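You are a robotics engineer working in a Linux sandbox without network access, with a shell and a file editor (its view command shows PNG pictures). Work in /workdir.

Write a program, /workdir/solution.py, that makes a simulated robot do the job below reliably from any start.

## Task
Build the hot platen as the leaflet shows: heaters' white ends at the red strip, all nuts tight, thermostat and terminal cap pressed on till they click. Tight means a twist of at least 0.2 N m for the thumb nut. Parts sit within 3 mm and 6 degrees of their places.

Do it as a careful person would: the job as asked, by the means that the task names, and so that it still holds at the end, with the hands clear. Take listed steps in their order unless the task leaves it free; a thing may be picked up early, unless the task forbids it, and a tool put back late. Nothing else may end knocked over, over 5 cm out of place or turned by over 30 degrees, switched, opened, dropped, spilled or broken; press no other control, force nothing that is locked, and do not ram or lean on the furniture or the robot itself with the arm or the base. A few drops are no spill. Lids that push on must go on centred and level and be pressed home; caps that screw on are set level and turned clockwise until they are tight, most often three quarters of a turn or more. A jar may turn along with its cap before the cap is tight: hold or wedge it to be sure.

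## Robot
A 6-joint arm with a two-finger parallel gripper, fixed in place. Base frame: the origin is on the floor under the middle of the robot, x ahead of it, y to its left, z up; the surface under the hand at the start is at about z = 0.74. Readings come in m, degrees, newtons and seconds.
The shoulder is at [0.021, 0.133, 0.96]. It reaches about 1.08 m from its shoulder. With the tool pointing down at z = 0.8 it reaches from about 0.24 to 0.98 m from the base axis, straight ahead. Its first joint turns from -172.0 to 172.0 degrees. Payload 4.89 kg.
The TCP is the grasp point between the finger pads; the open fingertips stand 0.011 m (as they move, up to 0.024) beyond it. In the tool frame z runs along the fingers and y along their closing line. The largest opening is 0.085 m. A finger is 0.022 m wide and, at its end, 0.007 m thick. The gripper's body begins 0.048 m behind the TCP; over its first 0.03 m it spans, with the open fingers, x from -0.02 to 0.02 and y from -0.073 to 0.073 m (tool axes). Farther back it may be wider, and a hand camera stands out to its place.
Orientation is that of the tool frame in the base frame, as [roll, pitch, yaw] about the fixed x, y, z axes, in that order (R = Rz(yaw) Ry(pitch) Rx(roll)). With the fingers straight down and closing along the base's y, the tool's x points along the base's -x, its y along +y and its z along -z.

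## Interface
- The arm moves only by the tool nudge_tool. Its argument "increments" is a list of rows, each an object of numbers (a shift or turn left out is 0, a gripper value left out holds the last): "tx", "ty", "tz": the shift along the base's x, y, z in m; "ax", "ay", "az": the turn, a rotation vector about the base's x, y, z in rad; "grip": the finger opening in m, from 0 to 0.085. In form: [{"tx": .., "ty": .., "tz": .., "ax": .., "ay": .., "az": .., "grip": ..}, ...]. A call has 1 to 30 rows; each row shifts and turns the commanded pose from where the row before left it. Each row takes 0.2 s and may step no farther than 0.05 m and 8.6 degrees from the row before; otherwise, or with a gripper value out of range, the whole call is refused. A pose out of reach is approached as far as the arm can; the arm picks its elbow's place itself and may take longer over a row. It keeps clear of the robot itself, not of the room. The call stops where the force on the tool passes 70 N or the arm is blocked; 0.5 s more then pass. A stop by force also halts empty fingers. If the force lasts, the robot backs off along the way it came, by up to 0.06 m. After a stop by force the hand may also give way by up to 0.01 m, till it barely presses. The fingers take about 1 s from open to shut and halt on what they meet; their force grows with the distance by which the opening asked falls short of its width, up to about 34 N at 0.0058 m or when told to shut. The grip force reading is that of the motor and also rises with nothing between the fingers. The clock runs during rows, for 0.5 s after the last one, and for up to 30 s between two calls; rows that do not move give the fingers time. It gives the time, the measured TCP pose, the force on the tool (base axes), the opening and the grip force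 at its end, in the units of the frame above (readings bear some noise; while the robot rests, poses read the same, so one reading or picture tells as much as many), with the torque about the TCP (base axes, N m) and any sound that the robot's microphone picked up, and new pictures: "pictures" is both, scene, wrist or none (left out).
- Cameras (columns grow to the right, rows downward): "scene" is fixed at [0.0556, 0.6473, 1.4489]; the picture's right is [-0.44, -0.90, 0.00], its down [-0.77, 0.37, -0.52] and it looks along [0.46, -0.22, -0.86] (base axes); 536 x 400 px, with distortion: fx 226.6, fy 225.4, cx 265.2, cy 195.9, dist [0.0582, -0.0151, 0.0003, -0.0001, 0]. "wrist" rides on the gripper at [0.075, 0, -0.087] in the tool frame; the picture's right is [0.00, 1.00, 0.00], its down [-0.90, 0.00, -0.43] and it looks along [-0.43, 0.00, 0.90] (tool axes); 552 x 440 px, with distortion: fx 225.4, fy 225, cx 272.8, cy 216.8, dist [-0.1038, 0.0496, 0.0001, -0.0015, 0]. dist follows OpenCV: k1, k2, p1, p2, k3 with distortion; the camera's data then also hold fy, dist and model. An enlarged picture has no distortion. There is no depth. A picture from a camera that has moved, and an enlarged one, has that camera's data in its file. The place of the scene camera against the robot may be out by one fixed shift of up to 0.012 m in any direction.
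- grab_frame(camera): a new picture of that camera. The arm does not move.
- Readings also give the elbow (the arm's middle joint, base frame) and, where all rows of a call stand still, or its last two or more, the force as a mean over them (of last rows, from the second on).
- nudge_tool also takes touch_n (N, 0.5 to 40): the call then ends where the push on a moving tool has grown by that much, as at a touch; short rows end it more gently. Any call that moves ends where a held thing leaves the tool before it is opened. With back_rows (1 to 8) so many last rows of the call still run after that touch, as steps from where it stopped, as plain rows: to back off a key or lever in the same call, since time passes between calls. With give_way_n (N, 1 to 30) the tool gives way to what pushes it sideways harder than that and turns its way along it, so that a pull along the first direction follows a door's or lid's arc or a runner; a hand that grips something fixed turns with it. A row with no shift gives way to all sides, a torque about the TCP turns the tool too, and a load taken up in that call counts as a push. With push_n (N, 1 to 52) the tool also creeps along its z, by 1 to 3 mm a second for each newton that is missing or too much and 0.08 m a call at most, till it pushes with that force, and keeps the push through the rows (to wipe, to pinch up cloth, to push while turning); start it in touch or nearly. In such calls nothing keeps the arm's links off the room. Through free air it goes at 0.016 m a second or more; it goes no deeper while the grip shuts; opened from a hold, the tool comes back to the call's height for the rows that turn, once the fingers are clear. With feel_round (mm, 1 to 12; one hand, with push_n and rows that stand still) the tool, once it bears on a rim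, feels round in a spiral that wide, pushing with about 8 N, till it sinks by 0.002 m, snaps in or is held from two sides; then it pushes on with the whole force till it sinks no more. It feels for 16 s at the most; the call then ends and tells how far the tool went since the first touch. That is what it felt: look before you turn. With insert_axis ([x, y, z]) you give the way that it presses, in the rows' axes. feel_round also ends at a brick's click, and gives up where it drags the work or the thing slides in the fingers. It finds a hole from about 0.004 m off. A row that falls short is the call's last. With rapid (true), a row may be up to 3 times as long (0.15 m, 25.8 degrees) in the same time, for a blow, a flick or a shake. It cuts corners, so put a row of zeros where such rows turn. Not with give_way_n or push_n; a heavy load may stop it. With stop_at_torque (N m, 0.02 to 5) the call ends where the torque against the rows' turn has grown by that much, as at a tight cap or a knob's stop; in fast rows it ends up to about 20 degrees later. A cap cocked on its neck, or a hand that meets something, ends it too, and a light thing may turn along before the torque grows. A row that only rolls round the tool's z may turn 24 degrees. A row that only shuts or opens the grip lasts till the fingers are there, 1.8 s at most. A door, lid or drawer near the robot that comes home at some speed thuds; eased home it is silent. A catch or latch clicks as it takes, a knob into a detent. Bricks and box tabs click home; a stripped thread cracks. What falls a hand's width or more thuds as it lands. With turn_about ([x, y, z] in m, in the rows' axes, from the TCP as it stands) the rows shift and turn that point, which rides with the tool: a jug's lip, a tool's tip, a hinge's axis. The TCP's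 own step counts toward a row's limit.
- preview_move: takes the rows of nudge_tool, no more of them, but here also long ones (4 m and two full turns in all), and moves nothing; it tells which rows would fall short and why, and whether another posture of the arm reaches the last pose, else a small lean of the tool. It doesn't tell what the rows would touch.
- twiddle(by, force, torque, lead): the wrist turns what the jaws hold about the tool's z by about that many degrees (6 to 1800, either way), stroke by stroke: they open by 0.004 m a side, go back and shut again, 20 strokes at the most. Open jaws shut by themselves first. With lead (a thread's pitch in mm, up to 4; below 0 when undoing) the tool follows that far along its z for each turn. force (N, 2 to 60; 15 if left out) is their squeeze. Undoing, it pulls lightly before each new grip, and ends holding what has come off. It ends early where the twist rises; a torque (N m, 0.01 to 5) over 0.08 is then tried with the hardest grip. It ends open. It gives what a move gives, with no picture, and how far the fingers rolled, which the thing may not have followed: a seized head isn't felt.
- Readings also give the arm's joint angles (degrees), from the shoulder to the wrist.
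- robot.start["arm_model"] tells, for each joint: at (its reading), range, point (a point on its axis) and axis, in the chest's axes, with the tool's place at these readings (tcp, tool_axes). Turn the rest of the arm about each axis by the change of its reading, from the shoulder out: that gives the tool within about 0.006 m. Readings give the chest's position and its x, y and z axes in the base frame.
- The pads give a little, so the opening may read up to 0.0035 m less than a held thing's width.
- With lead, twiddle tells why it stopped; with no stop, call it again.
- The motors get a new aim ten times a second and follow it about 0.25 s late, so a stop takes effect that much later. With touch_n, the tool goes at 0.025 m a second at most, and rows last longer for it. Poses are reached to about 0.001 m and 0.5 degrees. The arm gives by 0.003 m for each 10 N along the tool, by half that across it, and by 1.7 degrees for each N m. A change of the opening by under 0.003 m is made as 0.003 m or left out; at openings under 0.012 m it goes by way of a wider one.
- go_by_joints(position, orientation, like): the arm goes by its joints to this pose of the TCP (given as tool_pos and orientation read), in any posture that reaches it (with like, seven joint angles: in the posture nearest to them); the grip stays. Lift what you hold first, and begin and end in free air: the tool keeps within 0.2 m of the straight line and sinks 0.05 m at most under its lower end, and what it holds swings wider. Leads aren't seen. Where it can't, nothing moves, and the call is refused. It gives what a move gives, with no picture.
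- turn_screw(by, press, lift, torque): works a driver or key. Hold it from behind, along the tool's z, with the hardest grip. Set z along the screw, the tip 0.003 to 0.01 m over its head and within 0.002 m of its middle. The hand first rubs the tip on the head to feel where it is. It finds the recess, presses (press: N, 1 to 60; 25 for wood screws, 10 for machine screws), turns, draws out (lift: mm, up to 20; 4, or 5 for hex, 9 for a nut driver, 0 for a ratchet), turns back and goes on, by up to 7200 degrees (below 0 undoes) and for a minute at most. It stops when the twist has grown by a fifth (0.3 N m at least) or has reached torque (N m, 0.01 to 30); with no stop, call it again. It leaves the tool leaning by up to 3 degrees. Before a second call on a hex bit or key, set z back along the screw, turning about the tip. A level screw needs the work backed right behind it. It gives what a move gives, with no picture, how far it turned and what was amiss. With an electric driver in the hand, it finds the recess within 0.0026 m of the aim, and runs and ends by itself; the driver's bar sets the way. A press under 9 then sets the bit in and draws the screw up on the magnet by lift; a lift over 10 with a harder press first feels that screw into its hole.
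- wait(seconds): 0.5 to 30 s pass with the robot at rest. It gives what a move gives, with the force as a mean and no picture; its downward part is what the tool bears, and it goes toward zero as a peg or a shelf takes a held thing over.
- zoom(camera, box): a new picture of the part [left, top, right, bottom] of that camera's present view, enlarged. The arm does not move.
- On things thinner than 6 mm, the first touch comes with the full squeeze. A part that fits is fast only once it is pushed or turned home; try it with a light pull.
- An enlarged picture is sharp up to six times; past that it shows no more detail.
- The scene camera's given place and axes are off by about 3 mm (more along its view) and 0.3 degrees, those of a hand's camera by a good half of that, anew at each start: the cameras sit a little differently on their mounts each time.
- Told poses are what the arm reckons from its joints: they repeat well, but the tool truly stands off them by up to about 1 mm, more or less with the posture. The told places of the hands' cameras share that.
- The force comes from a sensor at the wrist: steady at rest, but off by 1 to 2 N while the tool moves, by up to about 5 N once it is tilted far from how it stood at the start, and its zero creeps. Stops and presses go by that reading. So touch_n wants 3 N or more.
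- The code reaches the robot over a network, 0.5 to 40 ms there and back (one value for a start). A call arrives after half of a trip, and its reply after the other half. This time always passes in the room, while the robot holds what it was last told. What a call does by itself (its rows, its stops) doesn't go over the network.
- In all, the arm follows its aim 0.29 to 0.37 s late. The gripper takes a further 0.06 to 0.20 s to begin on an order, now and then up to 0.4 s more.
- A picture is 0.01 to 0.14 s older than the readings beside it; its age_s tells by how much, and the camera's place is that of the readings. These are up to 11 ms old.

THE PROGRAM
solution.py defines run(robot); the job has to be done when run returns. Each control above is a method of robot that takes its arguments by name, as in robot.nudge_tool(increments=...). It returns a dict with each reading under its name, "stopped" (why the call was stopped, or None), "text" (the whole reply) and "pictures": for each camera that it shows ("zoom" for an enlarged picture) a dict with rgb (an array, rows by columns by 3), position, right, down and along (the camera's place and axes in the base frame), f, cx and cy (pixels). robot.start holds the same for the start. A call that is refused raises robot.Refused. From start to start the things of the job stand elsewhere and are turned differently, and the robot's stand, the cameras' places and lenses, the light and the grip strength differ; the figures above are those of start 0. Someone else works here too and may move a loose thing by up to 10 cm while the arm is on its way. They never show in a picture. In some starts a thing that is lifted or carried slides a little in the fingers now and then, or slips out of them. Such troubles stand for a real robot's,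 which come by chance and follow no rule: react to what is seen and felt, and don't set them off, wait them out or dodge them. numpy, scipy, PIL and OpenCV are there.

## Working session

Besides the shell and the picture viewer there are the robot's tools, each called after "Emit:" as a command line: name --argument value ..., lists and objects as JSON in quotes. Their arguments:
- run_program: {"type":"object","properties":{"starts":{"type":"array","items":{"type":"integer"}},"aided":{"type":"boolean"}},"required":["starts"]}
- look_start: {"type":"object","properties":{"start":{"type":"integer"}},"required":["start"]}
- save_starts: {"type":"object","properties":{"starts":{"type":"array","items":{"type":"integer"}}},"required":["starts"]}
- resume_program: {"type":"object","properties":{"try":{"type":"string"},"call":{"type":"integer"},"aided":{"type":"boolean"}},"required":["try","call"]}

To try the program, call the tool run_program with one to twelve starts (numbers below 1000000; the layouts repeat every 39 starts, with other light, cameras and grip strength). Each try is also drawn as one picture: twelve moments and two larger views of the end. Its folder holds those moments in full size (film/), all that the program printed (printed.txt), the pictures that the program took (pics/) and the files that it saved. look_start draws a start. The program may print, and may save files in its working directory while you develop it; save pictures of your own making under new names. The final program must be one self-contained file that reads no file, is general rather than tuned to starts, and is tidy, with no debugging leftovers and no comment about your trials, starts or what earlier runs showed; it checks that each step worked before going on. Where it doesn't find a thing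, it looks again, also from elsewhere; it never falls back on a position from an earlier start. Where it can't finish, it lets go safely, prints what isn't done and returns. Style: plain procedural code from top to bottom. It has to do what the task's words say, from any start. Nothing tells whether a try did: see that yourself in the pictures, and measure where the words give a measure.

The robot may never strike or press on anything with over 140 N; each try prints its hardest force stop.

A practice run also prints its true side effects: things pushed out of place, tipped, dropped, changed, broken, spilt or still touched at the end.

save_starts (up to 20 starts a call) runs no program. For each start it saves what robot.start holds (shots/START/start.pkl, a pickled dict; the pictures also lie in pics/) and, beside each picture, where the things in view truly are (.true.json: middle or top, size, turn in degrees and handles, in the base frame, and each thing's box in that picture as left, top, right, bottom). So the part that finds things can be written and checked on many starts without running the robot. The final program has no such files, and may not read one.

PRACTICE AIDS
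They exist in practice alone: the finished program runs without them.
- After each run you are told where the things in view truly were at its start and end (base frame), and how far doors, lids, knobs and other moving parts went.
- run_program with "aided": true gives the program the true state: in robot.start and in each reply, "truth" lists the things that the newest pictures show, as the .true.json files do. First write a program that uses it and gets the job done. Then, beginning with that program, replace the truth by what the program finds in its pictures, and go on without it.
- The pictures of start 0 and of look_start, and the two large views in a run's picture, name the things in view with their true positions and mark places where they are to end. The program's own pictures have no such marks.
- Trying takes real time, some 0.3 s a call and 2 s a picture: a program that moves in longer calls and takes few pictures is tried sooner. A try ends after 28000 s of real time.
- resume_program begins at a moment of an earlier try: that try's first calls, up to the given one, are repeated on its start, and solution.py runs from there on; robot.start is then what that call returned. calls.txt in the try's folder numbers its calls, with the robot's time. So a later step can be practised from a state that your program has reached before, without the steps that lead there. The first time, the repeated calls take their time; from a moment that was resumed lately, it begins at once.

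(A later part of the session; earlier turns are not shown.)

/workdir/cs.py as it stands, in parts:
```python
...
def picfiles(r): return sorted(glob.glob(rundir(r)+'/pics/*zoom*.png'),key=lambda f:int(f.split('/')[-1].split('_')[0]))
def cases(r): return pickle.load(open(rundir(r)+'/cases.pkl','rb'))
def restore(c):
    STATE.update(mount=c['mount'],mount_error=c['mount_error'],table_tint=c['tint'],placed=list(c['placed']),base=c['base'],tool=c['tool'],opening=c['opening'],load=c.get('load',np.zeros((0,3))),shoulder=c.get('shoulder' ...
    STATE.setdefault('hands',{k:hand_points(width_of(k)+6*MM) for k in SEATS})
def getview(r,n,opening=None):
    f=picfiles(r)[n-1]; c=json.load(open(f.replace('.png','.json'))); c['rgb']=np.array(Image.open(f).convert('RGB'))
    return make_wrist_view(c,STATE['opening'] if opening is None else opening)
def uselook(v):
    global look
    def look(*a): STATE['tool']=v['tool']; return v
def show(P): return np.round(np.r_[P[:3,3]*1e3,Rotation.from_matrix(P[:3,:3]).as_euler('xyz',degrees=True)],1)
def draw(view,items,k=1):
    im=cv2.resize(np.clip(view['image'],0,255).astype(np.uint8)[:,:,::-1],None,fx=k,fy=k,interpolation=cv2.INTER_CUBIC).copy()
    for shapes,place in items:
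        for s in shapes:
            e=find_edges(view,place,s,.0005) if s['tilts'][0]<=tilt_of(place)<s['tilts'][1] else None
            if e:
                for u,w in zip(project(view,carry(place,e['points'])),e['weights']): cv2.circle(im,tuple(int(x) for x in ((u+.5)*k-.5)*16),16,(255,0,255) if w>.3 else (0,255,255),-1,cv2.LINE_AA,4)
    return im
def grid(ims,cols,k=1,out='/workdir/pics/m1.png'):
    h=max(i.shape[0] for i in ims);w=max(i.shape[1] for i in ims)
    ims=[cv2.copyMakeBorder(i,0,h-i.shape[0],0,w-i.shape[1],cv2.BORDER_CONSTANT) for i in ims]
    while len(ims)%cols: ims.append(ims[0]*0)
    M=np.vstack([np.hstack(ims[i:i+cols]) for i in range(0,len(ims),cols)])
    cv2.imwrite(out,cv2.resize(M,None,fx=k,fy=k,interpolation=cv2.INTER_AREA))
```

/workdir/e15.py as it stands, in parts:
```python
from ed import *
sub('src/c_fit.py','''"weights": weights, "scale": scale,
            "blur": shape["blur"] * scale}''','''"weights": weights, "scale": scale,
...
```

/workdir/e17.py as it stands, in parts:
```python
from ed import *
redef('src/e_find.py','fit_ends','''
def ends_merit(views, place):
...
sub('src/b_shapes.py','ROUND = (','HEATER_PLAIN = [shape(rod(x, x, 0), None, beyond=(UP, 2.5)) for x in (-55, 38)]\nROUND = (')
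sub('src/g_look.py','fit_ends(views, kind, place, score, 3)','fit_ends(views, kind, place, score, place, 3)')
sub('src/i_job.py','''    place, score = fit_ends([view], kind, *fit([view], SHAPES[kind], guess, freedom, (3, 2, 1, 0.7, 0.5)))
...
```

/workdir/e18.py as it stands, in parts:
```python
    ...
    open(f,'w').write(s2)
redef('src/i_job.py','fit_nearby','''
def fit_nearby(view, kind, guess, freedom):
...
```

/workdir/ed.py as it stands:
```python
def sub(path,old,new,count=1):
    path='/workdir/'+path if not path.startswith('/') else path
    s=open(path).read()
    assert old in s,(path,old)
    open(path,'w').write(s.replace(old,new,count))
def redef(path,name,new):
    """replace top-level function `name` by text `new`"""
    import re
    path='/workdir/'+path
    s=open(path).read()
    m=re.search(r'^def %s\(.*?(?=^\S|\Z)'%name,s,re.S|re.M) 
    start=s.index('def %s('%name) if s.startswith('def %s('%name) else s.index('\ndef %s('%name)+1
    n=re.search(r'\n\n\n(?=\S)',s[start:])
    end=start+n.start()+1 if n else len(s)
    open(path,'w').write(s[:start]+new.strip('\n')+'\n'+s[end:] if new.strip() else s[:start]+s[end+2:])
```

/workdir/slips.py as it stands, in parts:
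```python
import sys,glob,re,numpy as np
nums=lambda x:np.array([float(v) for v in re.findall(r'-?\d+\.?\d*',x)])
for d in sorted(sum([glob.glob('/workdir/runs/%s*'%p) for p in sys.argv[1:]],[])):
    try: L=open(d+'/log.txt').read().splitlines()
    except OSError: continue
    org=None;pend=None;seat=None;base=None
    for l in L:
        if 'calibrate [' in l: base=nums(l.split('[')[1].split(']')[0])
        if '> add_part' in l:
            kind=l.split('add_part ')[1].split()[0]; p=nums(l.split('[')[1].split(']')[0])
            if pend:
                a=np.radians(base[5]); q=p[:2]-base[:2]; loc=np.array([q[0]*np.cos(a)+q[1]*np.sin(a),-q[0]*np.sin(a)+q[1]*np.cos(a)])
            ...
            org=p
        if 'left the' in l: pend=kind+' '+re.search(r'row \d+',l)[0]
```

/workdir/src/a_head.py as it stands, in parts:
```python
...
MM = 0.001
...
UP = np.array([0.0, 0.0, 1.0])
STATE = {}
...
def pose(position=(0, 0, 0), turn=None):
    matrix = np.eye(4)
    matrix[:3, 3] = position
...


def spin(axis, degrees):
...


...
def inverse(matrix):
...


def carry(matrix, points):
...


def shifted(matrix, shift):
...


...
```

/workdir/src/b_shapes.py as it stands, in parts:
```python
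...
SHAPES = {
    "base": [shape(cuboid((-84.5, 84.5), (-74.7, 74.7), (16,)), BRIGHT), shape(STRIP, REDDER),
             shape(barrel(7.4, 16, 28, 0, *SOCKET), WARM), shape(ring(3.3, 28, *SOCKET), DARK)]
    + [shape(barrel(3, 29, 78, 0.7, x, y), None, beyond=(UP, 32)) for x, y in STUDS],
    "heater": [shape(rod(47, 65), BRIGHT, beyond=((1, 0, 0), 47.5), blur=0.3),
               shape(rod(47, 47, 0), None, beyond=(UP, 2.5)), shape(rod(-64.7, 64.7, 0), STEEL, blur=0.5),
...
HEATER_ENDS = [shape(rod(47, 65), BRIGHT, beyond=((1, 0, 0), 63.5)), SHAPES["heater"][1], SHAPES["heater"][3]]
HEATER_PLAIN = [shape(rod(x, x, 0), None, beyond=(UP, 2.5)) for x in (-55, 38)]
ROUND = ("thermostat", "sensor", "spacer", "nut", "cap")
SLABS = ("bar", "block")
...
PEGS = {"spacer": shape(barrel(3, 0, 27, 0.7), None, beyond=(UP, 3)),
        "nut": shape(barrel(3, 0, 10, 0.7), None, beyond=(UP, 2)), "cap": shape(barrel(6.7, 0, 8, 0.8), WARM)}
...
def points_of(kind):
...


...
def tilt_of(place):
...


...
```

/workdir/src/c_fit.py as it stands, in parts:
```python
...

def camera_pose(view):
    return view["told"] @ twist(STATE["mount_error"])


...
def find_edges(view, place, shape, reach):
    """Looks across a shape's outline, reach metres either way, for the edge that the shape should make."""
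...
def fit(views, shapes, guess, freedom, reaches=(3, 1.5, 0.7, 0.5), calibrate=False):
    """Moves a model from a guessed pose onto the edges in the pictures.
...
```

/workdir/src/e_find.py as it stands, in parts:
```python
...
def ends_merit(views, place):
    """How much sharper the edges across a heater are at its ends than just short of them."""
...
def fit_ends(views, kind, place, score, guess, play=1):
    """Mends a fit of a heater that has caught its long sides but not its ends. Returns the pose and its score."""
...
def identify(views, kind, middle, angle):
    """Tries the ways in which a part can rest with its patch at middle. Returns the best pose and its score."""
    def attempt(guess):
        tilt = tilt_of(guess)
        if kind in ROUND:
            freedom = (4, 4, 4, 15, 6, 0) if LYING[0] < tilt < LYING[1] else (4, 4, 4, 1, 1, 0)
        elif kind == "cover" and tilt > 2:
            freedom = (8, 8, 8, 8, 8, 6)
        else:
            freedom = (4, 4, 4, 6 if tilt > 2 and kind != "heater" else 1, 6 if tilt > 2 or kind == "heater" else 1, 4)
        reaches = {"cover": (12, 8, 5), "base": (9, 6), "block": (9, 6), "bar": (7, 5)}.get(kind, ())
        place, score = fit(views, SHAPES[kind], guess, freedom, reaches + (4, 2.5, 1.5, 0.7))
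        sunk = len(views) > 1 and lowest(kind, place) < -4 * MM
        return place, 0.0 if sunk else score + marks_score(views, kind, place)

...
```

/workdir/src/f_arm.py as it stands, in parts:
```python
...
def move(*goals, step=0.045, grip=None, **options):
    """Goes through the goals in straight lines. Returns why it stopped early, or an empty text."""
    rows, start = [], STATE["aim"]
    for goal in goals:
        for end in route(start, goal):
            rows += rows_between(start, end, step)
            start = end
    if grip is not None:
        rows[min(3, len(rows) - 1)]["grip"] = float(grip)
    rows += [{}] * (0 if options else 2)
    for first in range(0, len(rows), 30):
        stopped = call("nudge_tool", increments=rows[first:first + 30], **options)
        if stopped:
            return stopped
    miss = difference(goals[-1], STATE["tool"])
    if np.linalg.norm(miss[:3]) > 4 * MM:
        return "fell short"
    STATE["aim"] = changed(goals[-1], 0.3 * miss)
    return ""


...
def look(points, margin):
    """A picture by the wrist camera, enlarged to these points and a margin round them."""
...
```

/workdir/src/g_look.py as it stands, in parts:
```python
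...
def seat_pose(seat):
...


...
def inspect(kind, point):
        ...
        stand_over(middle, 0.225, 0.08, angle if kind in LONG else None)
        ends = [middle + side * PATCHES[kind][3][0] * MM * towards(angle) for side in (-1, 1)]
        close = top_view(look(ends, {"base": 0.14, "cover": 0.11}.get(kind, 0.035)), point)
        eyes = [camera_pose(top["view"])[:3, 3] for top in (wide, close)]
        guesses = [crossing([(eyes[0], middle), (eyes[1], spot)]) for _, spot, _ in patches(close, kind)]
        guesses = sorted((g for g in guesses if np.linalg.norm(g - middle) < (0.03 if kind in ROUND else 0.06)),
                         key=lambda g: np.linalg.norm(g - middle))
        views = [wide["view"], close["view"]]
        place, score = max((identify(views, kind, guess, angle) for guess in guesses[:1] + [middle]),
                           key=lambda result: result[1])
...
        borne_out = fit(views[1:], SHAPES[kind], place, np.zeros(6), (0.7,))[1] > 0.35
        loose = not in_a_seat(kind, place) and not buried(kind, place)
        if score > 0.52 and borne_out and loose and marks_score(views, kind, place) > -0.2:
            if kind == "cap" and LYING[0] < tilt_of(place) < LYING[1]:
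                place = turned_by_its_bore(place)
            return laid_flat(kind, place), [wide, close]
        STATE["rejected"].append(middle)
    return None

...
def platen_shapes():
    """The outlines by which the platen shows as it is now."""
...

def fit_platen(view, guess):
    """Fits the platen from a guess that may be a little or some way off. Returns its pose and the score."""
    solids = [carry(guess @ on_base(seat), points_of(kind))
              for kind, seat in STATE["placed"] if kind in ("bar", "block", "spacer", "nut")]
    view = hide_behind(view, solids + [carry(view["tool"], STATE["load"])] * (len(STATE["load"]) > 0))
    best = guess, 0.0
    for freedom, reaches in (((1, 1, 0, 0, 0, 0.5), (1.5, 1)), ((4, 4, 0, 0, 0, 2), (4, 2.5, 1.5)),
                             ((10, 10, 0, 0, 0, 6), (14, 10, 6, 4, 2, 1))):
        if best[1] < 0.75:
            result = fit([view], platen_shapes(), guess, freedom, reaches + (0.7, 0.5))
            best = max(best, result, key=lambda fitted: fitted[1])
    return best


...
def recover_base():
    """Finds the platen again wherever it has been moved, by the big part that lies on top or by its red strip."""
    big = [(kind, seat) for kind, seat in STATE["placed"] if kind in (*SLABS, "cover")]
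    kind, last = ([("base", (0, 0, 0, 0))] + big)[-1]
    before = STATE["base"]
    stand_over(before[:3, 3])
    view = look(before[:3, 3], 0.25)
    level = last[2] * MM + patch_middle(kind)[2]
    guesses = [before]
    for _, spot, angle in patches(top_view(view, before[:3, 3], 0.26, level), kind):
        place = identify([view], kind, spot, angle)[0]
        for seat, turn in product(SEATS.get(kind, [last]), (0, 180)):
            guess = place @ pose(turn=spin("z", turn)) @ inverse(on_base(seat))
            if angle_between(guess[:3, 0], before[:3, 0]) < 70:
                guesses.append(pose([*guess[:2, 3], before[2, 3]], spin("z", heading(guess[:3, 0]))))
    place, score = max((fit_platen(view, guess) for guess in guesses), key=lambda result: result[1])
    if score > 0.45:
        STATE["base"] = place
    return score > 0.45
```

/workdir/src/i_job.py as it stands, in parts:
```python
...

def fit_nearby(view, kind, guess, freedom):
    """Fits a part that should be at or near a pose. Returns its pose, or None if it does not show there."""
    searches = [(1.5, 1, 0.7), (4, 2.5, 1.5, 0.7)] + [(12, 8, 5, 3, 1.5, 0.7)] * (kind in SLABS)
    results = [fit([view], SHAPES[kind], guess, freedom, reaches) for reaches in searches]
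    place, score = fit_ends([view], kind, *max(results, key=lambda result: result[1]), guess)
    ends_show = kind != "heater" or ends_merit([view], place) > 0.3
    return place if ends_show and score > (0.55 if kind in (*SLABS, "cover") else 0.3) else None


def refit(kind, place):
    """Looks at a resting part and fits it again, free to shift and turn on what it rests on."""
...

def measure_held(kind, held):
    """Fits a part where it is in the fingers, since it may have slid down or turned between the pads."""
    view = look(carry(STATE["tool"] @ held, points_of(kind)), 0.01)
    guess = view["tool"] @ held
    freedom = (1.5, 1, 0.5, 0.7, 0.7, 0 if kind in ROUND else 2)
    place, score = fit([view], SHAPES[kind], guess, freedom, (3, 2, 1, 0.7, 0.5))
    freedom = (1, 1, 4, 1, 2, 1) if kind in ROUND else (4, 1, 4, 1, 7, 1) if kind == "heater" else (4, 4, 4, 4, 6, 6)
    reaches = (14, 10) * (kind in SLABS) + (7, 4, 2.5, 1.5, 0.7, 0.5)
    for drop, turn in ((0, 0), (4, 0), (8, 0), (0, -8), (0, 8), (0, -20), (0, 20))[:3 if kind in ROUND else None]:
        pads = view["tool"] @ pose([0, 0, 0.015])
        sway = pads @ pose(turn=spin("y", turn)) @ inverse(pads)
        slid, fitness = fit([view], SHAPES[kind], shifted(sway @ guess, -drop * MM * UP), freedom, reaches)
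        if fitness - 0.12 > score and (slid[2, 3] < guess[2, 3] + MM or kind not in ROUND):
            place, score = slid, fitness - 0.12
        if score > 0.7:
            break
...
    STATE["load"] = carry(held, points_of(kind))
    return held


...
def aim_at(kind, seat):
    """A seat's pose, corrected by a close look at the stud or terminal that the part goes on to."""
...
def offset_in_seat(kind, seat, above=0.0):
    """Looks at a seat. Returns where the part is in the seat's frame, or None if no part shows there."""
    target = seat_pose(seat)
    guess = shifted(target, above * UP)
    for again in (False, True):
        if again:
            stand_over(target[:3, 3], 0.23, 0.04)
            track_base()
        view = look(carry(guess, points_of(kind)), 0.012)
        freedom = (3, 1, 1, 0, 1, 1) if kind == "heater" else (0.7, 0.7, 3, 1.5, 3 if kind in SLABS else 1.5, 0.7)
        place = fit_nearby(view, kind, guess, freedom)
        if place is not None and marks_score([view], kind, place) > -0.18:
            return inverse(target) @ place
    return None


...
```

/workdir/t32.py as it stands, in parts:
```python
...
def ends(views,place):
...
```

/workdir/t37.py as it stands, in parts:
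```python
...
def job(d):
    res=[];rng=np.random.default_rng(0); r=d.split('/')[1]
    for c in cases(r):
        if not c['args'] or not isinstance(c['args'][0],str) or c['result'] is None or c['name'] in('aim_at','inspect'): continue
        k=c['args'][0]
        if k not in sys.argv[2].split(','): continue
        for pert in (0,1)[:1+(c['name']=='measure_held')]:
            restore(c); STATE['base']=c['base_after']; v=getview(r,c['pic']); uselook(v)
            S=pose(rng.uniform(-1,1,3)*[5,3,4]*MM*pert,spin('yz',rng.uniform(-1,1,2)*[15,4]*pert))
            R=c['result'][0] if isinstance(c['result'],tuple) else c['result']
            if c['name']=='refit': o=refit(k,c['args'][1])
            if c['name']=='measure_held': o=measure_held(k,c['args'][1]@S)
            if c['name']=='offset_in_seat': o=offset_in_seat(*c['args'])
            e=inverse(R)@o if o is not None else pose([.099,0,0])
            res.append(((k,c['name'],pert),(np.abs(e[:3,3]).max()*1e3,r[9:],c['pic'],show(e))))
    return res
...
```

View /workdir/pics/m1.png

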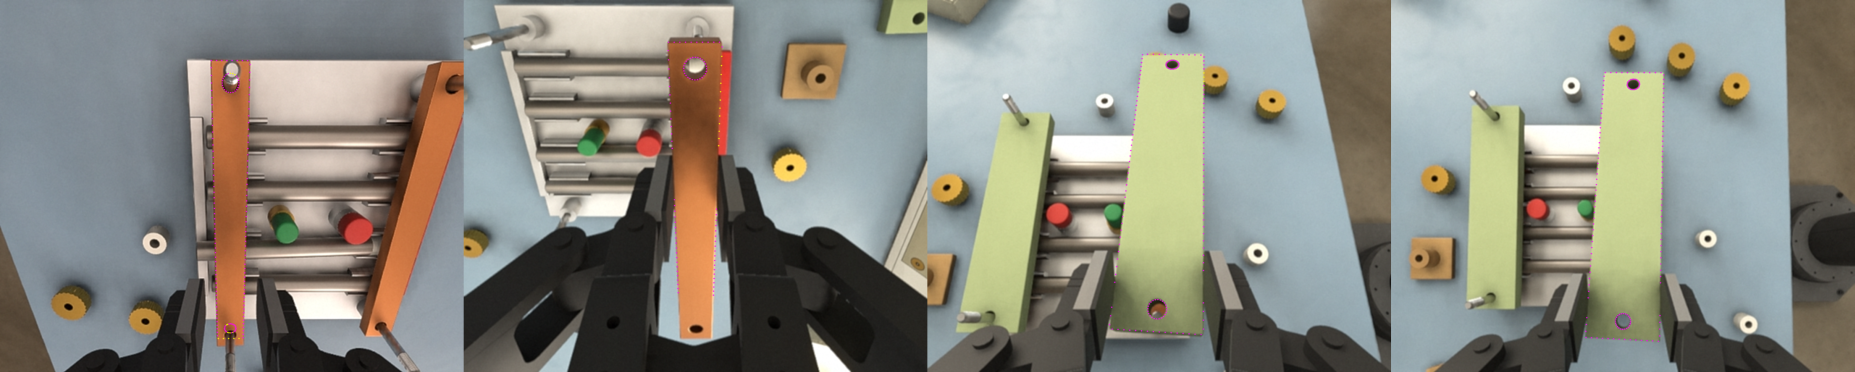

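```bash
cd /workdir; cat > e19.py <<'EOF'
from ed import *
redef('src/i_job.py','fit_nearby','''
def fit_nearby(view, kind, guess, freedom, others=()):
    """Fits a part that should be at or near a pose, or at one of the others. Returns its pose, or None."""
    results = [fit([view], SHAPES[kind], start, freedom, reaches)
               for start, reaches in product((guess, *others), ((1.5, 1, 0.7), (4, 2.5, 1.5, 0.7)))]
    place, score = fit_ends([view], kind, *max(results, key=lambda result: result[1]), guess)
    ends_show = kind != "heater" or ends_merit([view], place) > 0.3
    return place if ends_show and score > (0.55 if kind in (*SLABS, "cover") else 0.3) else None
''')
sub('src/i_job.py','''3 if kind in SLABS else 1.5, 0.7)
        place = fit_nearby(view, kind, guess, freedom)
''','''1.5, 0.7)
        propped = [guess @ pose(0.004 * UP, spin("y", slope)) for slope in (-3, 0, 3) if kind in SLABS]
        place = fit_nearby(view, kind, guess, freedom, propped)
''')
redef('src/i_job.py','measure_held','''
def measure_held(kind, held):
    """Fits a part where it is in the fingers, since it may have slid down or turned between the pads."""
    view = look(carry(STATE["tool"] @ held, points_of(kind)), 0.01)
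    guess, pads = view["tool"] @ held, view["tool"] @ pose([0, 0, 0.015])
    freedom = (1.5, 1, 0.5, 0.7, 0.7, 0 if kind in ROUND else 2)
    place, score = fit([view], SHAPES[kind], guess, freedom, (3, 2, 1, 0.7, 0.5))
    freedom = (1, 1, 4, 1, 2, 1) if kind in ROUND else (4, 1, 4, 1, 7, 1) if kind == "heater" else (4, 4, 4, 4, 6, 6)
    wide, doubt, enough = ((14, 10), 0.03, 1) if kind in SLABS else ((), 0.12, 0.7)
    for drop, turn in ((0, 0), (4, 0), (8, 0), (0, -7), (0, 7), (0, -18), (0, 18))[:3 if kind in ROUND else None]:
        start = shifted(pads @ pose(turn=spin("y", turn)) @ inverse(pads) @ guess, -drop * MM * UP)
        slid, fitness = fit([view], SHAPES[kind], start, freedom, wide + (7, 4, 2.5, 1.5, 0.7, 0.5))
        if fitness - doubt > score and (slid[2, 3] < guess[2, 3] + MM or kind not in ROUND):
            place, score = slid, fitness - doubt
        if score > enough:
            break
    held = inverse(view["tool"]) @ fit_ends([view], kind, place, score, guess)[0]
    STATE["load"] = carry(held, points_of(kind))
    return held
''')
sub('t37.py','''            S=pose(rng.uniform(-1,1,3)*[5,3,4]*MM*pert,spin('yz',rng.uniform(-1,1,2)*[15,4]*pert))
''','''            S=pose([0,0,.015-pert*rng.uniform(0,6)*MM],spin('y',pert*rng.uniform(-12,12)))@pose([0,0,-.015])
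''')
sub('t37.py',"c['args'][1]@S","S@c['args'][1]")
EOF
python e19.py; time python t37.py 041 bar,block,cover,heater | grep -v "\[0. 0. 0.\]"; python slips.py 2>&1 | tail -30 | cut -c1-200
```

```text
('bar', 'measure_held', 0) [0.   0.   0.02]
('bar', 'measure_held', 1) [0.26 0.45 0.8 ]
    1.60 43 66 [-0.1  0.1 -1.6  0.4 -0.7 -0. ]
    1.55 54 83 [ 0.3 -0.1 -1.5 -0.6 -1.4 -0. ]
('bar', 'offset_in_seat', 0) [0.   1.02 1.16]
    4.52 57 79 [ 0.5 -0.1  4.5 -0.2 -1.6  0. ]
    1.59 55 71 [ 0.1 -0.   1.6 -0.   1.6  0. ]
    1.17 39 76 [ 0.  -0.   1.2 -0.1  1.1  0. ]
    1.14 97 71 [ 0.2 -0.   1.1 -0.   1.2  0. ]
    1.10 39 69 [ 0.2  0.   1.1 -0.   1.2 -0.1]
    1.07 42 76 [ 0.1 -0.   1.1 -0.   1.   0. ]
('block', 'measure_held', 0) [0.   0.12 3.25]
    27.27 43 104 [ 10.6   4.3 -27.3   3.  -22.6  -3.4]
    5.48 43 106 [ 1.2  1.2 -5.5  2.5 -5.7 -0.9]
    3.44 43 86 [ 2.5  0.5 -3.4 -0.1  9.   1.6]
    3.25 43 84 [-3.3  0.   0.  -0.   0.2  0. ]
('block', 'measure_held', 1) [0.23 0.47 2.45]
    27.10 43 104 [ 10.6   4.5 -27.1   3.8 -22.6  -3.4]
    5.26 43 106 [ 1.2  1.3 -5.3  2.5 -5.9 -0.9]
    3.27 43 84 [-3.3  0.   0.2  0.   0.1  0. ]
    2.45 43 86 [ 1.7  0.6 -2.5 -0.3  8.6  1.7]
    1.34 43 80 [-1.3  0.1  0.6 -0.2 -1.4  0.1]
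    1.29 43 82 [-1.3 -0.   0.1 -0.3  0.2  0. ]
('block', 'offset_in_seat', 0) [0.19 0.4  0.54]
    3.31 57 122 [-0.   0.4  3.3 -2.6 -3.5  0.5]
    99.00 43 79 [99.  0.  0.  0.  0.  0.]
('cover', 'measure_held', 1) [0.03 0.05 0.08]
    8.82 57 48 [-8.8 -0.   4.7  0.1 -2.5 -0.1]
('heater', 'measure_held', 1) [1.06 4.84 6.78]
    9.24 57 48 [-8.8 -0.3  9.2  0.   1.7  0.2]
    8.47 48 38 [  0.6   0.6  -8.5   0.2 -12.3  -0.5]
    7.50 39 31 [  0.8   0.3  -7.5   0.  -10.3  -0.3]
    7.44 54 40 [  0.3   0.7  -7.4   0.2 -11.   -0.7]
    7.15 48 24 [ 0.8  0.2  7.2 -0.1  4.  -0.2]
    6.74 44 38 [ 0.5  0.4 -6.7  0.1 -9.6 -0.4]
    7.79 57 51 [-7.8  0.3 -0.2 -0.   0.4 -0. ]
    7.61 57 47 [-7.6  1.4 -0.6  0.   0.7 -1.4]
real	0m34.805s
user	1m2.539s
sys	0m0.211s
```

```bash
cd /workdir; cat > e20.py <<'EOF'
from ed import *
redef('src/e_find.py','ends_merit','''
def fit_part(views, kind, guess, freedom, reaches):
    """Fits a part. A heater's score also counts how much sharper the edges across it are at its ends than between."""
    def sharpness(shapes, reach):
        edges = [find_edges(view, place, across, reach * MM) for view in views for across in shapes]
        return np.mean([np.log(e["merit"].mean() + 1) for e in edges if e] or [1])

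    place, score = fit(views, SHAPES[kind], guess, freedom, reaches)
    if kind == "heater":
        score += 0.5 * sharpness(HEATER_ENDS, 1) - 0.35 * sharpness(HEATER_PLAIN, 5) - 0.58
    return place, score
''')
redef('src/e_find.py','fit_ends','''
def fit_ends(views, kind, place, guess, play=1):
    """Mends a fit of a heater that has caught its long sides but not its ends. Returns the pose and its score."""
    first = fit_part(views, kind, place, np.zeros(6), (0.7,))
    if kind != "heater":
        return first
    other = best_of(fit_part(views, kind, guess @ pose([shift * MM, 0, 0]), (3, 1, play, 0, play, 1), WIDE)
                    for shift in (-15, -10, -5, 5, 10, 15))
    differs = abs((inverse(place) @ other[0])[0, 3]) > 3 * MM
    return other if differs and other[1] > first[1] + 0.08 else first
''')
sub('src/c_fit.py','''def camera_pose(view):''','''NARROW, WIDE = (1.5, 1, 0.7), (4, 2.5, 1.5, 0.7)


def best_of(fits):
    return max(fits, key=lambda fitted: fitted[1])


def camera_pose(view):''')
sub('src/g_look.py','''        place, score = max((identify(views, kind, guess, angle) for guess in guesses[:1] + [middle]),
                           key=lambda result: result[1])
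        place, score = fit_ends(views, kind, place, score, place, 3)
''','''        place, score = best_of(identify(views, kind, guess, angle) for guess in guesses[:1] + [middle])
        place = fit_ends(views, kind, place, place, 3)[0]
''')
sub('src/g_look.py','max((fit_platen(view, guess) for guess in guesses), key=lambda result: result[1])','best_of(fit_platen(view, guess) for guess in guesses)')
sub('src/g_look.py','''            result = fit([view], platen_shapes(), guess, freedom, reaches + (0.7, 0.5))
            best = max(best, result, key=lambda fitted: fitted[1])
''','''            best = best_of([best, fit([view], platen_shapes(), guess, freedom, reaches + (0.7, 0.5))])
''')
sub('src/e_find.py','reaches + (4, 2.5, 1.5, 0.7))','reaches + WIDE)')
redef('src/i_job.py','fit_nearby','''
def fit_nearby(view, kind, guess, freedom, others=()):
    """Fits a part that should be at or near a pose, or less likely at one of the others. Returns its pose, or None."""
    fits = [fit_part([view], kind, guess, freedom, reaches) for reaches in (NARROW, WIDE)]
    fits += [(place, score - 0.06) for place, score in (fit_part([view], kind, p, freedom, WIDE) for p in others)]
    place, score = fit_ends([view], kind, best_of(fits)[0], guess)
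    return place if score > (0.55 if kind in (*SLABS, "cover") else 0.3) else None
''')
redef('src/i_job.py','measure_held','''
def measure_held(kind, held):
    """Fits a part where it is in the fingers, since it may have slid down or turned between the pads."""
    view = look(carry(STATE["tool"] @ held, points_of(kind)), 0.01)
    guess, pads = view["tool"] @ held, view["tool"] @ pose([0, 0, 0.015])
    fits = [fit_part([view], kind, guess, (1.5, 1, 0.5, 0.7, 0.7, 0 if kind in ROUND else 2), (3, 2, 1, 0.7, 0.5))]
    freedom = (1, 1, 4, 1, 2, 1) if kind in ROUND else (4, 1, 4, 1, 7, 1) if kind == "heater" else (4, 4, 4, 4, 6, 6)
    reaches, doubt = ((14, 10, 7), 0.03) if kind in SLABS else ((7,), 0.12)
    for drop, turn in ((0, 0), (4, 0), (8, 0), (0, -7), (0, 7), (0, -18), (0, 18))[:3 if kind in ROUND else None]:
        start = shifted(pads @ pose(turn=spin("y", turn)) @ inverse(pads) @ guess, -drop * MM * UP)
        slid, score = fit_part([view], kind, start, freedom, (*reaches, *WIDE, 0.5))
        if slid[2, 3] < guess[2, 3] + MM or kind not in ROUND:
            fits.append((slid, score - doubt - 0.001 * (drop + abs(turn))))
    held = inverse(view["tool"]) @ fit_ends([view], kind, best_of(fits)[0], guess)[0]
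    STATE["load"] = carry(held, points_of(kind))
    return held
''')
EOF
python e20.py; time python t37.py 041 bar,block,cover,heater,nut,spacer,cap,sensor,thermostat | grep -v "\[0. 0. 0.\]"
```

```text
('bar', 'measure_held', 0) [0.   0.   0.02]
('bar', 'measure_held', 1) [0.41 0.58 0.75]
    1.25 48 66 [-0.3 -0.  -1.3  0.1 -0.5  0. ]
    1.13 48 73 [ 0.5 -0.  -1.1 -0.4  0.5 -0. ]
    4.52 57 79 [ 0.5 -0.1  4.5 -0.2 -1.6  0. ]
('block', 'measure_held', 0) [0.   0.08 3.25]
    27.27 43 104 [ 10.6   4.3 -27.3   3.  -22.6  -3.4]
    5.48 43 106 [ 1.2  1.2 -5.5  2.5 -5.7 -0.9]
    3.44 43 86 [ 2.5  0.5 -3.4 -0.1  9.   1.6]
    3.25 43 84 [-3.3  0.   0.  -0.   0.2  0. ]
('block', 'measure_held', 1) [0.13 0.44 3.2 ]
    27.38 43 104 [ 10.7   4.2 -27.4   1.9 -22.6  -3.4]
    5.32 43 106 [ 1.2  1.2 -5.3  2.5 -5.9 -0.9]
    3.29 43 86 [ 2.   0.5 -3.3 -0.1  8.2  1.4]
    3.20 43 84 [-3.2 -0.   0.  -0.1  0.3  0. ]
    1.28 43 80 [-1.3  0.1  0.5 -0.2 -1.4  0.1]
('block', 'offset_in_seat', 0) [0.   0.   0.03]
    3.31 57 122 [-0.   0.4  3.3 -2.6 -3.6  0.5]
    99.00 43 79 [99.  0.  0.  0.  0.  0.]
('cap', 'measure_held', 1) [0.63 0.85 1.62]
    2.56 54 194 [-2.6  0.5  1.9  0.  11.2  0. ]
    1.62 53 180 [-0.2 -0.   1.6  0.1 -7.5  0. ]
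('cover', 'measure_held', 1) [0.02 0.04 0.05]
    8.82 57 48 [-8.8 -0.   4.7  0.1 -2.5 -0.1]
    5.91 39 38 [-0.7  0.3 -5.9 -0.  -9.8 -0.2]
('heater', 'measure_held', 1) [0.88 2.02 6.58]
    9.24 57 48 [-8.8 -0.3  9.2  0.   1.7  0.2]
    8.47 48 38 [  0.6   0.6  -8.5   0.2 -12.3  -0.5]
    7.50 39 31 [  0.8   0.3  -7.5   0.  -10.3  -0.3]
    7.25 44 38 [  0.6   0.5  -7.2   0.1 -10.3  -0.4]
    7.15 48 24 [ 0.8  0.2  7.2 -0.1  4.  -0.2]
    6.52 39 38 [ -0.6   0.3  -6.5  -0.  -10.7  -0.2]
    7.79 57 51 [-7.8  0.3 -0.2 -0.   0.4 -0. ]
('heater', 'refit', 0) [0.   0.   0.03]
    7.61 57 47 [-7.6  1.4 -0.6  0.   0.7 -1.4]
('nut', 'measure_held', 1) [1.69 2.26 3.21]
    4.29 53 170 [  4.3  -0.1   3.2  -0.  -11.3  -0. ]
    3.87 47 171 [  3.9  -0.    3.2   0.1 -11.2  -0. ]
    3.46 39 151 [ 3.5 -0.1  2.7  0.  -9.6  0. ]
    3.40 55 153 [-3.4 -0.1  2.6 -0.1  9.6 -0. ]
    3.40 42 151 [ 3.4 -0.1  3.   0.1 -9.7 -0. ]
    3.02 44 159 [-3.   0.1  2.5  0.1  7.7  0. ]
('sensor', 'measure_held', 1) [3.88 3.95 4.4 ]
    5.38 44 59 [-5.4 -0.4  2.5 -0.3  9.2 -0. ]
    4.45 53 68 [-4.4  0.1  1.1  0.2 11.6  0. ]
    3.95 57 62 [-4.   0.1  2.7 -0.   9.3 -0. ]
    3.95 43 59 [-3.9  0.2  2.8  0.1  9.4  0. ]
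    3.94 97 61 [-3.9 -0.2  2.6  0.2  9.4  0. ]
    3.90 55 61 [-3.9  0.2  2.6  0.3  9.4  0. ]
('spacer', 'measure_held', 1) [1.32 2.86 3.56]
    7.47 44 107 [-7.5 -0.2  4.9 -0.1 10.8 -0. ]
    3.92 57 196 [-3.9  0.   2.4  0.  11.8 -0. ]
    3.86 54 127 [ 3.9  0.1 -2.5  0.1 -8.  -0. ]
    3.77 57 137 [-3.8 -0.  -2.6 -0.   6.9  0. ]
    3.72 47 108 [ 3.7  0.1  3.   0.1 -6.7 -0. ]
    3.56 47 124 [-3.6 -0.1 -2.3 -0.2  7.7 -0. ]
    99.00 44 101 [99.  0.  0.  0.  0.  0.]
('thermostat', 'measure_held', 1) [3.73 3.81 3.85]
    3.87 42 52 [ 3.9 -0.4  3.1  0.  -9.3 -0. ]
    3.85 39 52 [ 3.9 -0.4  3.2  0.  -9.3 -0. ]
    3.82 55 54 [ 3.8 -0.3  3.2  0.1 -9.3 -0. ]
    3.80 53 61 [-3.8 -0.2  2.5  0.   9.3 -0. ]
    3.78 57 55 [ 3.8 -0.   3.2 -0.  -9.2  0. ]
    3.74 97 54 [-3.7 -0.2  3.3 -0.   9.3  0. ]
    99.00 54 53 [99.  0.  0.  0.  0.  0.]
real	1m2.041s
user	1m51.781s
sys	0m0.459s
```

```bash
cd /workdir; grep -E " p(14[3-9]|15[0-5]) " runs/041_start47/log.txt | grep -vE "drift|identify" | cut -c1-170 | sed 's/nudge_tool //; s/stopped in row.*//' | head -64; cat > t38.py <<'EOF'
from cs import *
import cs,sys
cs.stand_over=lambda *a:None; cs.track_base=lambda:None
ims=[]
for a in sys.argv[4:]:
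  for p in a.split(':')[1].split(','):
    r=sys.argv[1]+'_start'+a.split(':')[0]; p=int(p)
    c=[c for c in cases(r) if c['pic']==p and c['name'] in('offset_in_seat','measure_held','refit','aim_at')][0]
    restore(c); STATE['base']=c['base_after']; v=getview(r,p); uselook(v); k=c['args'][0]
    P={'measure_held':lambda:v['tool']@measure_held(*c['args']),'offset_in_seat':lambda:seat_pose(c['args'][1])@offset_in_seat(*c['args']),'refit':lambda:refit(*c['args'][:2]),'aim_at':lambda:aim_at(*c['args'])}[c['name']]()
    ims.append(draw(v,[(SHAPES[k] if c['name']!='aim_at' else [PEGS[k]],P)] if P is not None else [],2))
grid(ims,int(sys.argv[2]),float(sys.argv[3])/2)
EOF
python t38.py 041 4 .84 39:38 48:38 47:144,145,147,148,151,153
```

```text
   680 c438 p143 inspect  -> ([609.4 242. 740. 0. 0. -0. ],({},{})) 
   680 c438 p143 > add_part nut [609.4 242. 740. 0. 0. -0. ] ({},{})
   680 c438 p143  plan_grasp  -> (0.879,[ 609.4 242. 770.1 -180.  0. -165. ],0,[ 515.9 575.2 837.5 -180. -0. -90.1]) 
   689 c442 p144   refit  -> ([609.2 241.9 740. -0. 0. 0.1],0.994) 
   694 c445 p144  take  -> [ -0. 0. 29.8 180. -0. 180. ] 
   697 c447 p145   measure_held [ 1.3 -0.5 30.2 -179.9 0.1 -180. ] d[-1.3 -0.5 -0.4 0.1 -0.2 -0. ] best 0.88 of 2
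   697 c448 p146   track_base [ 0.3 -1.1 0. 0. 0. -0.1] best 0.88 of 1
   697 c449 p147   aim_at [-1. 1.2 0. -0. 0. 0. ] best 0.98 of 1
   705 c454 p147  line_up  -> ([ 1.3 -0.5 30.2 -179.9 0.1 -180. ],[ 515. 577.1 837.5 -179.9 -0.1 -90.1]) 
   705 c454 p147  start [ -0.1 0.1 15.1 -179.8 -0.2 -90.2]
   707 c455 p147     . {'touch_n': 4} [-0.1  0.1 14.2] F [1.5, 0.1, 1.4]  0.0244   
   708 c456 p147     . {'touch_n': 5} [-0.1  0.1 14.2] F [1.5, 0.0, 1.5]  0.0244   
   709 c457 p147     . {'push_n': 5} [-0.1  0.1 14.1] F [0.9, -0.5, 5.2] [0.99, -0.36, 4.11] 0.0244   
   715 c459 p147     . {'push_n': 8, 'feel_round': 1.5} [-0.1 -1.8  8.4] F [2.1, 0.2, 2.0] [0.51, -1.18, 7.46] 0.0244   
   716 c460 p147     . {'touch_n': 5} [-0.1 -1.8  8.4] F [2.0, 0.5, 1.3]  0.0244   
   718 c461 p147     . {'push_n': 5} [-0.1 -1.8  8.4] F [1.0, -0.6, 5.0] [1.25, -0.24, 3.99] 0.0244   
   724 c463 p147     . {'push_n': 8, 'feel_round': 3} [-1.9 -3.6  8.5] F [-0.1, -1.4, 1.1] [1.12, -0.09, 7.8] 0.0244   
   725 c464 p147     . {'touch_n': 5} [-1.9 -3.6  8.5] F [0.6, -0.4, 0.7]  0.0244   
   726 c465 p147     . {'push_n': 8} [-1.9 -3.6  8.4] F [-2.2, -4.1, 7.1] [-2.1, -3.79, 5.91] 0.0244   
   745 c468 p147     . {'push_n': 8, 'feel_round': 1.5} [-1.8 -3.5  8.4] F [0.5, -1.1, 9.3] [-0.12, -1.8, 7.9] 0.0244   
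   747 c470 p147     . {'touch_n': 5} [-1.8 -3.5  8.4] F [2.0, 0.0, 0.8]  0.0244   
   749 c471 p147     . {'push_n': 16} [-1.8 -3.5  8.3] F [-0.7, -2.6, 14.6] [-0.42, -2.24, 13.0] 0.0244   
   751 c473 p147  lower  -> False 
   754 c476 p148   measure_held [ 1. -0.5 30.4 -179.8 0.2 -180. ] d[ 0.3 -0. -0.3 0.1 -0.1 -0. ] best 0.86 of 2
   754 c477 p149   track_base [-0. -0.7 0. -0. 0. 0.9] best 0.83 of 1
   754 c478 p150   aim_at [-1.4 -0.7 0. 0. -0. -0. ] best 0.98 of 1
   757 c480 p150  line_up  -> ([ 1. -0.5 30.4 -179.8 0.2 -180. ],[ 511.5 575.2 837.8 -179.8 -0.2 -90.1]) 
   757 c480 p150  start [ -0.1 -0.1 14.7 -179.9 -0.2 -90.1]
   759 c481 p150     . {'touch_n': 4} [-0.1 -0.2 13.6] F [1.1, 0.4, 0.7]  0.0244   
   760 c482 p150     . {'touch_n': 5} [-0.1 -0.2 13.6] F [1.4, 0.9, 1.1]  0.0244   
   761 c483 p150     . {'push_n': 5} [-0.1 -0.2 13.6] F [0.3, 0.1, 4.9] [0.65, 0.13, 3.71] 0.0244   
   766 c485 p150     . {'push_n': 8, 'feel_round': 1.5} [-0.2 -1.7  8.1] F [1.4, 0.5, 2.1] [0.37, -0.39, 6.54] 0.0244   
   767 c486 p150     . {'touch_n': 5} [-0.2 -1.7  8.1] F [1.2, 0.7, 1.5]  0.0244   
   768 c487 p150     . {'push_n': 5} [-0.2 -1.7  8.1] F [0.4, 0.0, 5.3] [0.7, 0.16, 3.98] 0.0244   
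   776 c489 p150     . {'push_n': 8, 'feel_round': 3} [-0.3 -1.7  7.9] F [0.6, 1.7, 2.0] [0.9, -0.25, 8.1] 0.0244   
   777 c490 p150     . {'touch_n': 5} [-0.3 -1.7  7.9] F [1.0, 1.2, 1.8]  0.0244   
   778 c491 p150     . {'push_n': 8} [-0.3 -1.7  7.9] F [-0.3, 0.0, 7.4] [0.14, 0.21, 5.96] 0.0244   
   796 c493 p150     . {'push_n': 8, 'feel_round': 1.5} [-0.3 -1.6  7.8] F [-2.0, -4.2, 10.2] [0.55, -0.87, 8.31] 0.0244   
   798 c495 p150     . {'touch_n': 5} [-0.3 -1.6  7.9] F [1.0, -0.7, 1.5]  0.0244   
   800 c496 p150     . {'push_n': 16} [-0.2 -1.5  7.8] F [-3.7, -5.6, 15.8] [-3.24, -5.22, 13.78] 0.0244   
   802 c498 p150  lower  -> False 
   806 c501 p151   measure_held [ 0.7 -0.5 30.6 -179.8 0.3 -180. ] d[ 0.3 -0. -0.2 0. -0.1 -0. ] best 0.83 of 2
   806 c502 p152   track_base [-0.7 -0.3 -0. -0. 0. 0.6] best 0.79 of 1
   806 c503 p153   aim_at [-1.1 -0.2 0. -0. -0. 0. ] best 1.00 of 1
   810 c506 p153  line_up  -> ([ 0.7 -0.5 30.6 -179.8 0.3 -180. ],[ 510.4 575.3 837.9 -179.8 -0.3 -90.1]) 
   810 c506 p153  start [ 0.3 0. 15.1 -179.8 -0.4 -90.2]
   812 c507 p153     . {'touch_n': 4} [ 0.6 -0.5 12.9] F [1.5, -0.1, 0.9]  0.0244   
   813 c508 p153     . {'touch_n': 5} [ 0.4 -0.3 12.4] F [1.1, 0.2, 0.0]  0.0244   
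   814 c509 p153     . {'push_n': 5} [ 0.3 -0.5  8.9] F [1.0, -0.2, 0.5] [1.19, 0.2, 0.39] 0.0244   
   815 c510 p153     . {'touch_n': 5} [ 0.5 -1.   7.8] F [1.2, -0.7, 1.5]  0.0244   
   817 c511 p153     . {'push_n': 5} [ 0.5 -1.   7.8] F [0.2, -5.4, 5.7] [0.59, -4.68, 4.44] 0.0244   
   818 c512 p153  lower  -> True 
   822 c515 p154   track_base [-0.3 -0.2 -0. -0. 0. 0.1] best 0.87 of 1
   822 c516 p155   offset_in_seat nut (-72,52,68,0) 0.003 -> [-0.6 -0.3 6.4 0.2 -0.7 -0. ] 
   822 c516 p155   offset_in_seat  best 0.99 of 2
   896 c522 p155      . twiddle {'by': 1800, 'force': 20, 'torque': 0.3, 'lead': 1.0} [ 0.3 -0.6  2.5] F [0.9, -0.1, 0.7] [1.01, -0.02, 0.66] 0.0384  1110.0 
   962 c523 p155      . twiddle {'by': 1800, 'force': 20, 'torque': 0.3, 'lead': 1.0} [ 0.4 -0.3  0.2] F [1.2, -0.2, 0.7] [1.19, -0.01, 0.73] 0.038  900.0 
   988 c524 p155      . twiddle {'by': 1800, 'force': 20, 'torque': 0.3, 'lead': 1.0} [ 0.4 -0.8 -0.1] F [1.8, -0.5, 1.1] [1.88, -0.47, 1.03] 0.0376  126.0 the twist at t
   989 c525 p155   tighten  -> True 
```

View /workdir/pics/m1.png

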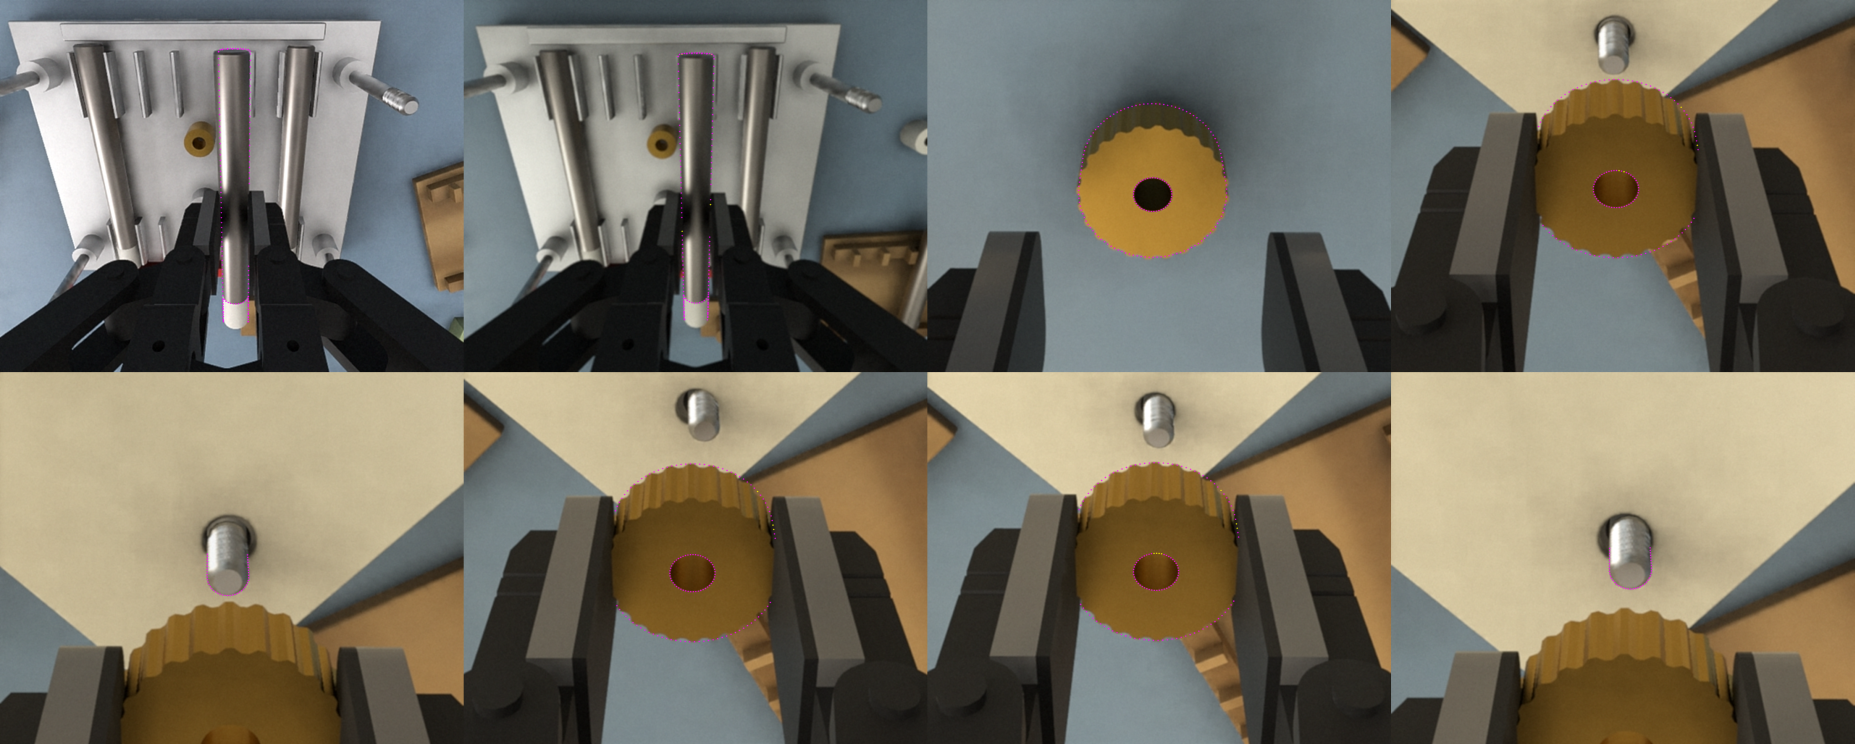

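```bash
cd /workdir; cat > t39.py <<'EOF'
from cs import *
import cs,sys,glob
from multiprocessing import Pool
def job(d):
    res=[]; r=d.split('/')[1]
    try: C=cases(r); picfiles(r)[5]
    except Exception: return res
    for c in C:
        if c['name']!='measure_held' or c['args'][0] not in ROUND: continue
        k=c['args'][0]; restore(c); v=getview(r,c['pic'])
        for up in (0,2.5):
            g=shifted(v['tool']@c['args'][1],up*MM*UP)
            if tilt_of(g)>20: continue
            a=fit([v],SHAPES[k],g,(1.5,1,.5,.7,.7,0),(3,2,1,.7,.5))
            b=best_of(fit([v],SHAPES[k],shifted(g,-dr*MM*UP),(float(sys.argv[2]),1,4,1,float(sys.argv[3]),1),(*WIDE,.5)) for dr in (0,4,8))
            res.append(((k,up),np.r_[show(inverse(g)@a[0])[[0,2]],a[1],show(inverse(g)@b[0])[[0,2]],b[1]-a[1]],r[9:],c['pic']))
    return res
res={}
with Pool(2) as p:
    for x in p.map(job,sorted(glob.glob('runs/%s*'%sys.argv[1]))):
        for k,*v in x: res.setdefault(k,[]).append(v)
for k,v in sorted(res.items()):
    A=np.array([x[0] for x in v]); print(k,len(v),*[str(q) for q in np.percentile(A,[5,50,95],axis=0).T])
    if k[1]==0:
      for x in v:
        if abs(x[0][0])>1.2 or abs(x[0][4])>1.5: print('     ',*x)
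EOF
python t39.py 041 0.3 1
```

```text
('cap', 0) 11 [-0.35 -0.1   0.3 ] [-0.2   0.    0.15] [0.92 0.95 0.98] [-0.1  0.   0.1] [-0.7  -0.3   0.35] [-0.    0.    0.01]
('cap', 2.5) 11 [-1.55 -1.3   1.45] [-0.7  -0.5  -0.25] [0.51 0.93 0.98] [-0.1  0.   0.1] [-3.1 -2.7 -2.1] [-0.01  0.01  0.43]
('nut', 0) 46 [-0.4  0.   0.4] [-0.18  0.    0.  ] [0.8  0.93 0.97] [-0.08  0.    0.1 ] [-0.67 -0.2   0.57] [-0.04  0.    0.04]
      [-1.3  -0.4   0.78 -0.   -2.2   0.1 ] 47 145
('nut', 2.5) 46 [-1.88 -1.3   1.95] [-0.5 -0.4 -0.2] [0.63 0.82 0.87] [-0.08  0.    0.1 ] [-3.08 -2.6  -1.92] [0.05 0.11 0.2 ]
('sensor', 0) 12 [-0.45  0.2   0.49] [-0.15  0.    0.1 ] [0.63 0.72 0.78] [-0.04  0.    0.1 ] [-0.79  0.15  0.83] [-0.01  0.    0.02]
('sensor', 2.5) 12 [-1.83 -0.8   1.59] [-0.4 -0.4 -0.2] [0.42 0.79 0.83] [-0.04  0.    0.1 ] [-3.3  -2.25 -1.62] [-0.07 -0.04  0.23]
('spacer', 0) 52 [-0.45  0.    0.6 ] [0.  0.1 0.2] [0.52 0.73 0.84] [-0.1  0.   0.1] [-0.6   0.05  0.84] [-0.    0.    0.01]
('spacer', 2.5) 52 [-1.84  0.95  1.8 ] [-0.7  -0.6  -0.26] [0.55 0.74 0.85] [-0.1  0.   0.1] [-3.04 -2.5  -1.66] [-0.03 -0.01  0.  ]
('thermostat', 0) 12 [-0.45 -0.    0.49] [-0.04  0.05  0.14] [0.38 0.5  0.61] [-0.1   0.    0.04] [-0.7   0.    0.72] [-0.01  0.    0.04]
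('thermostat', 2.5) 12 [-1.65  0.85  1.65] [-0.24 -0.1   0.1 ] [0.22 0.57 0.64] [-0.1  0.   0.1] [-3.15 -2.4  -1.78] [-0.13 -0.03  0.26]
```

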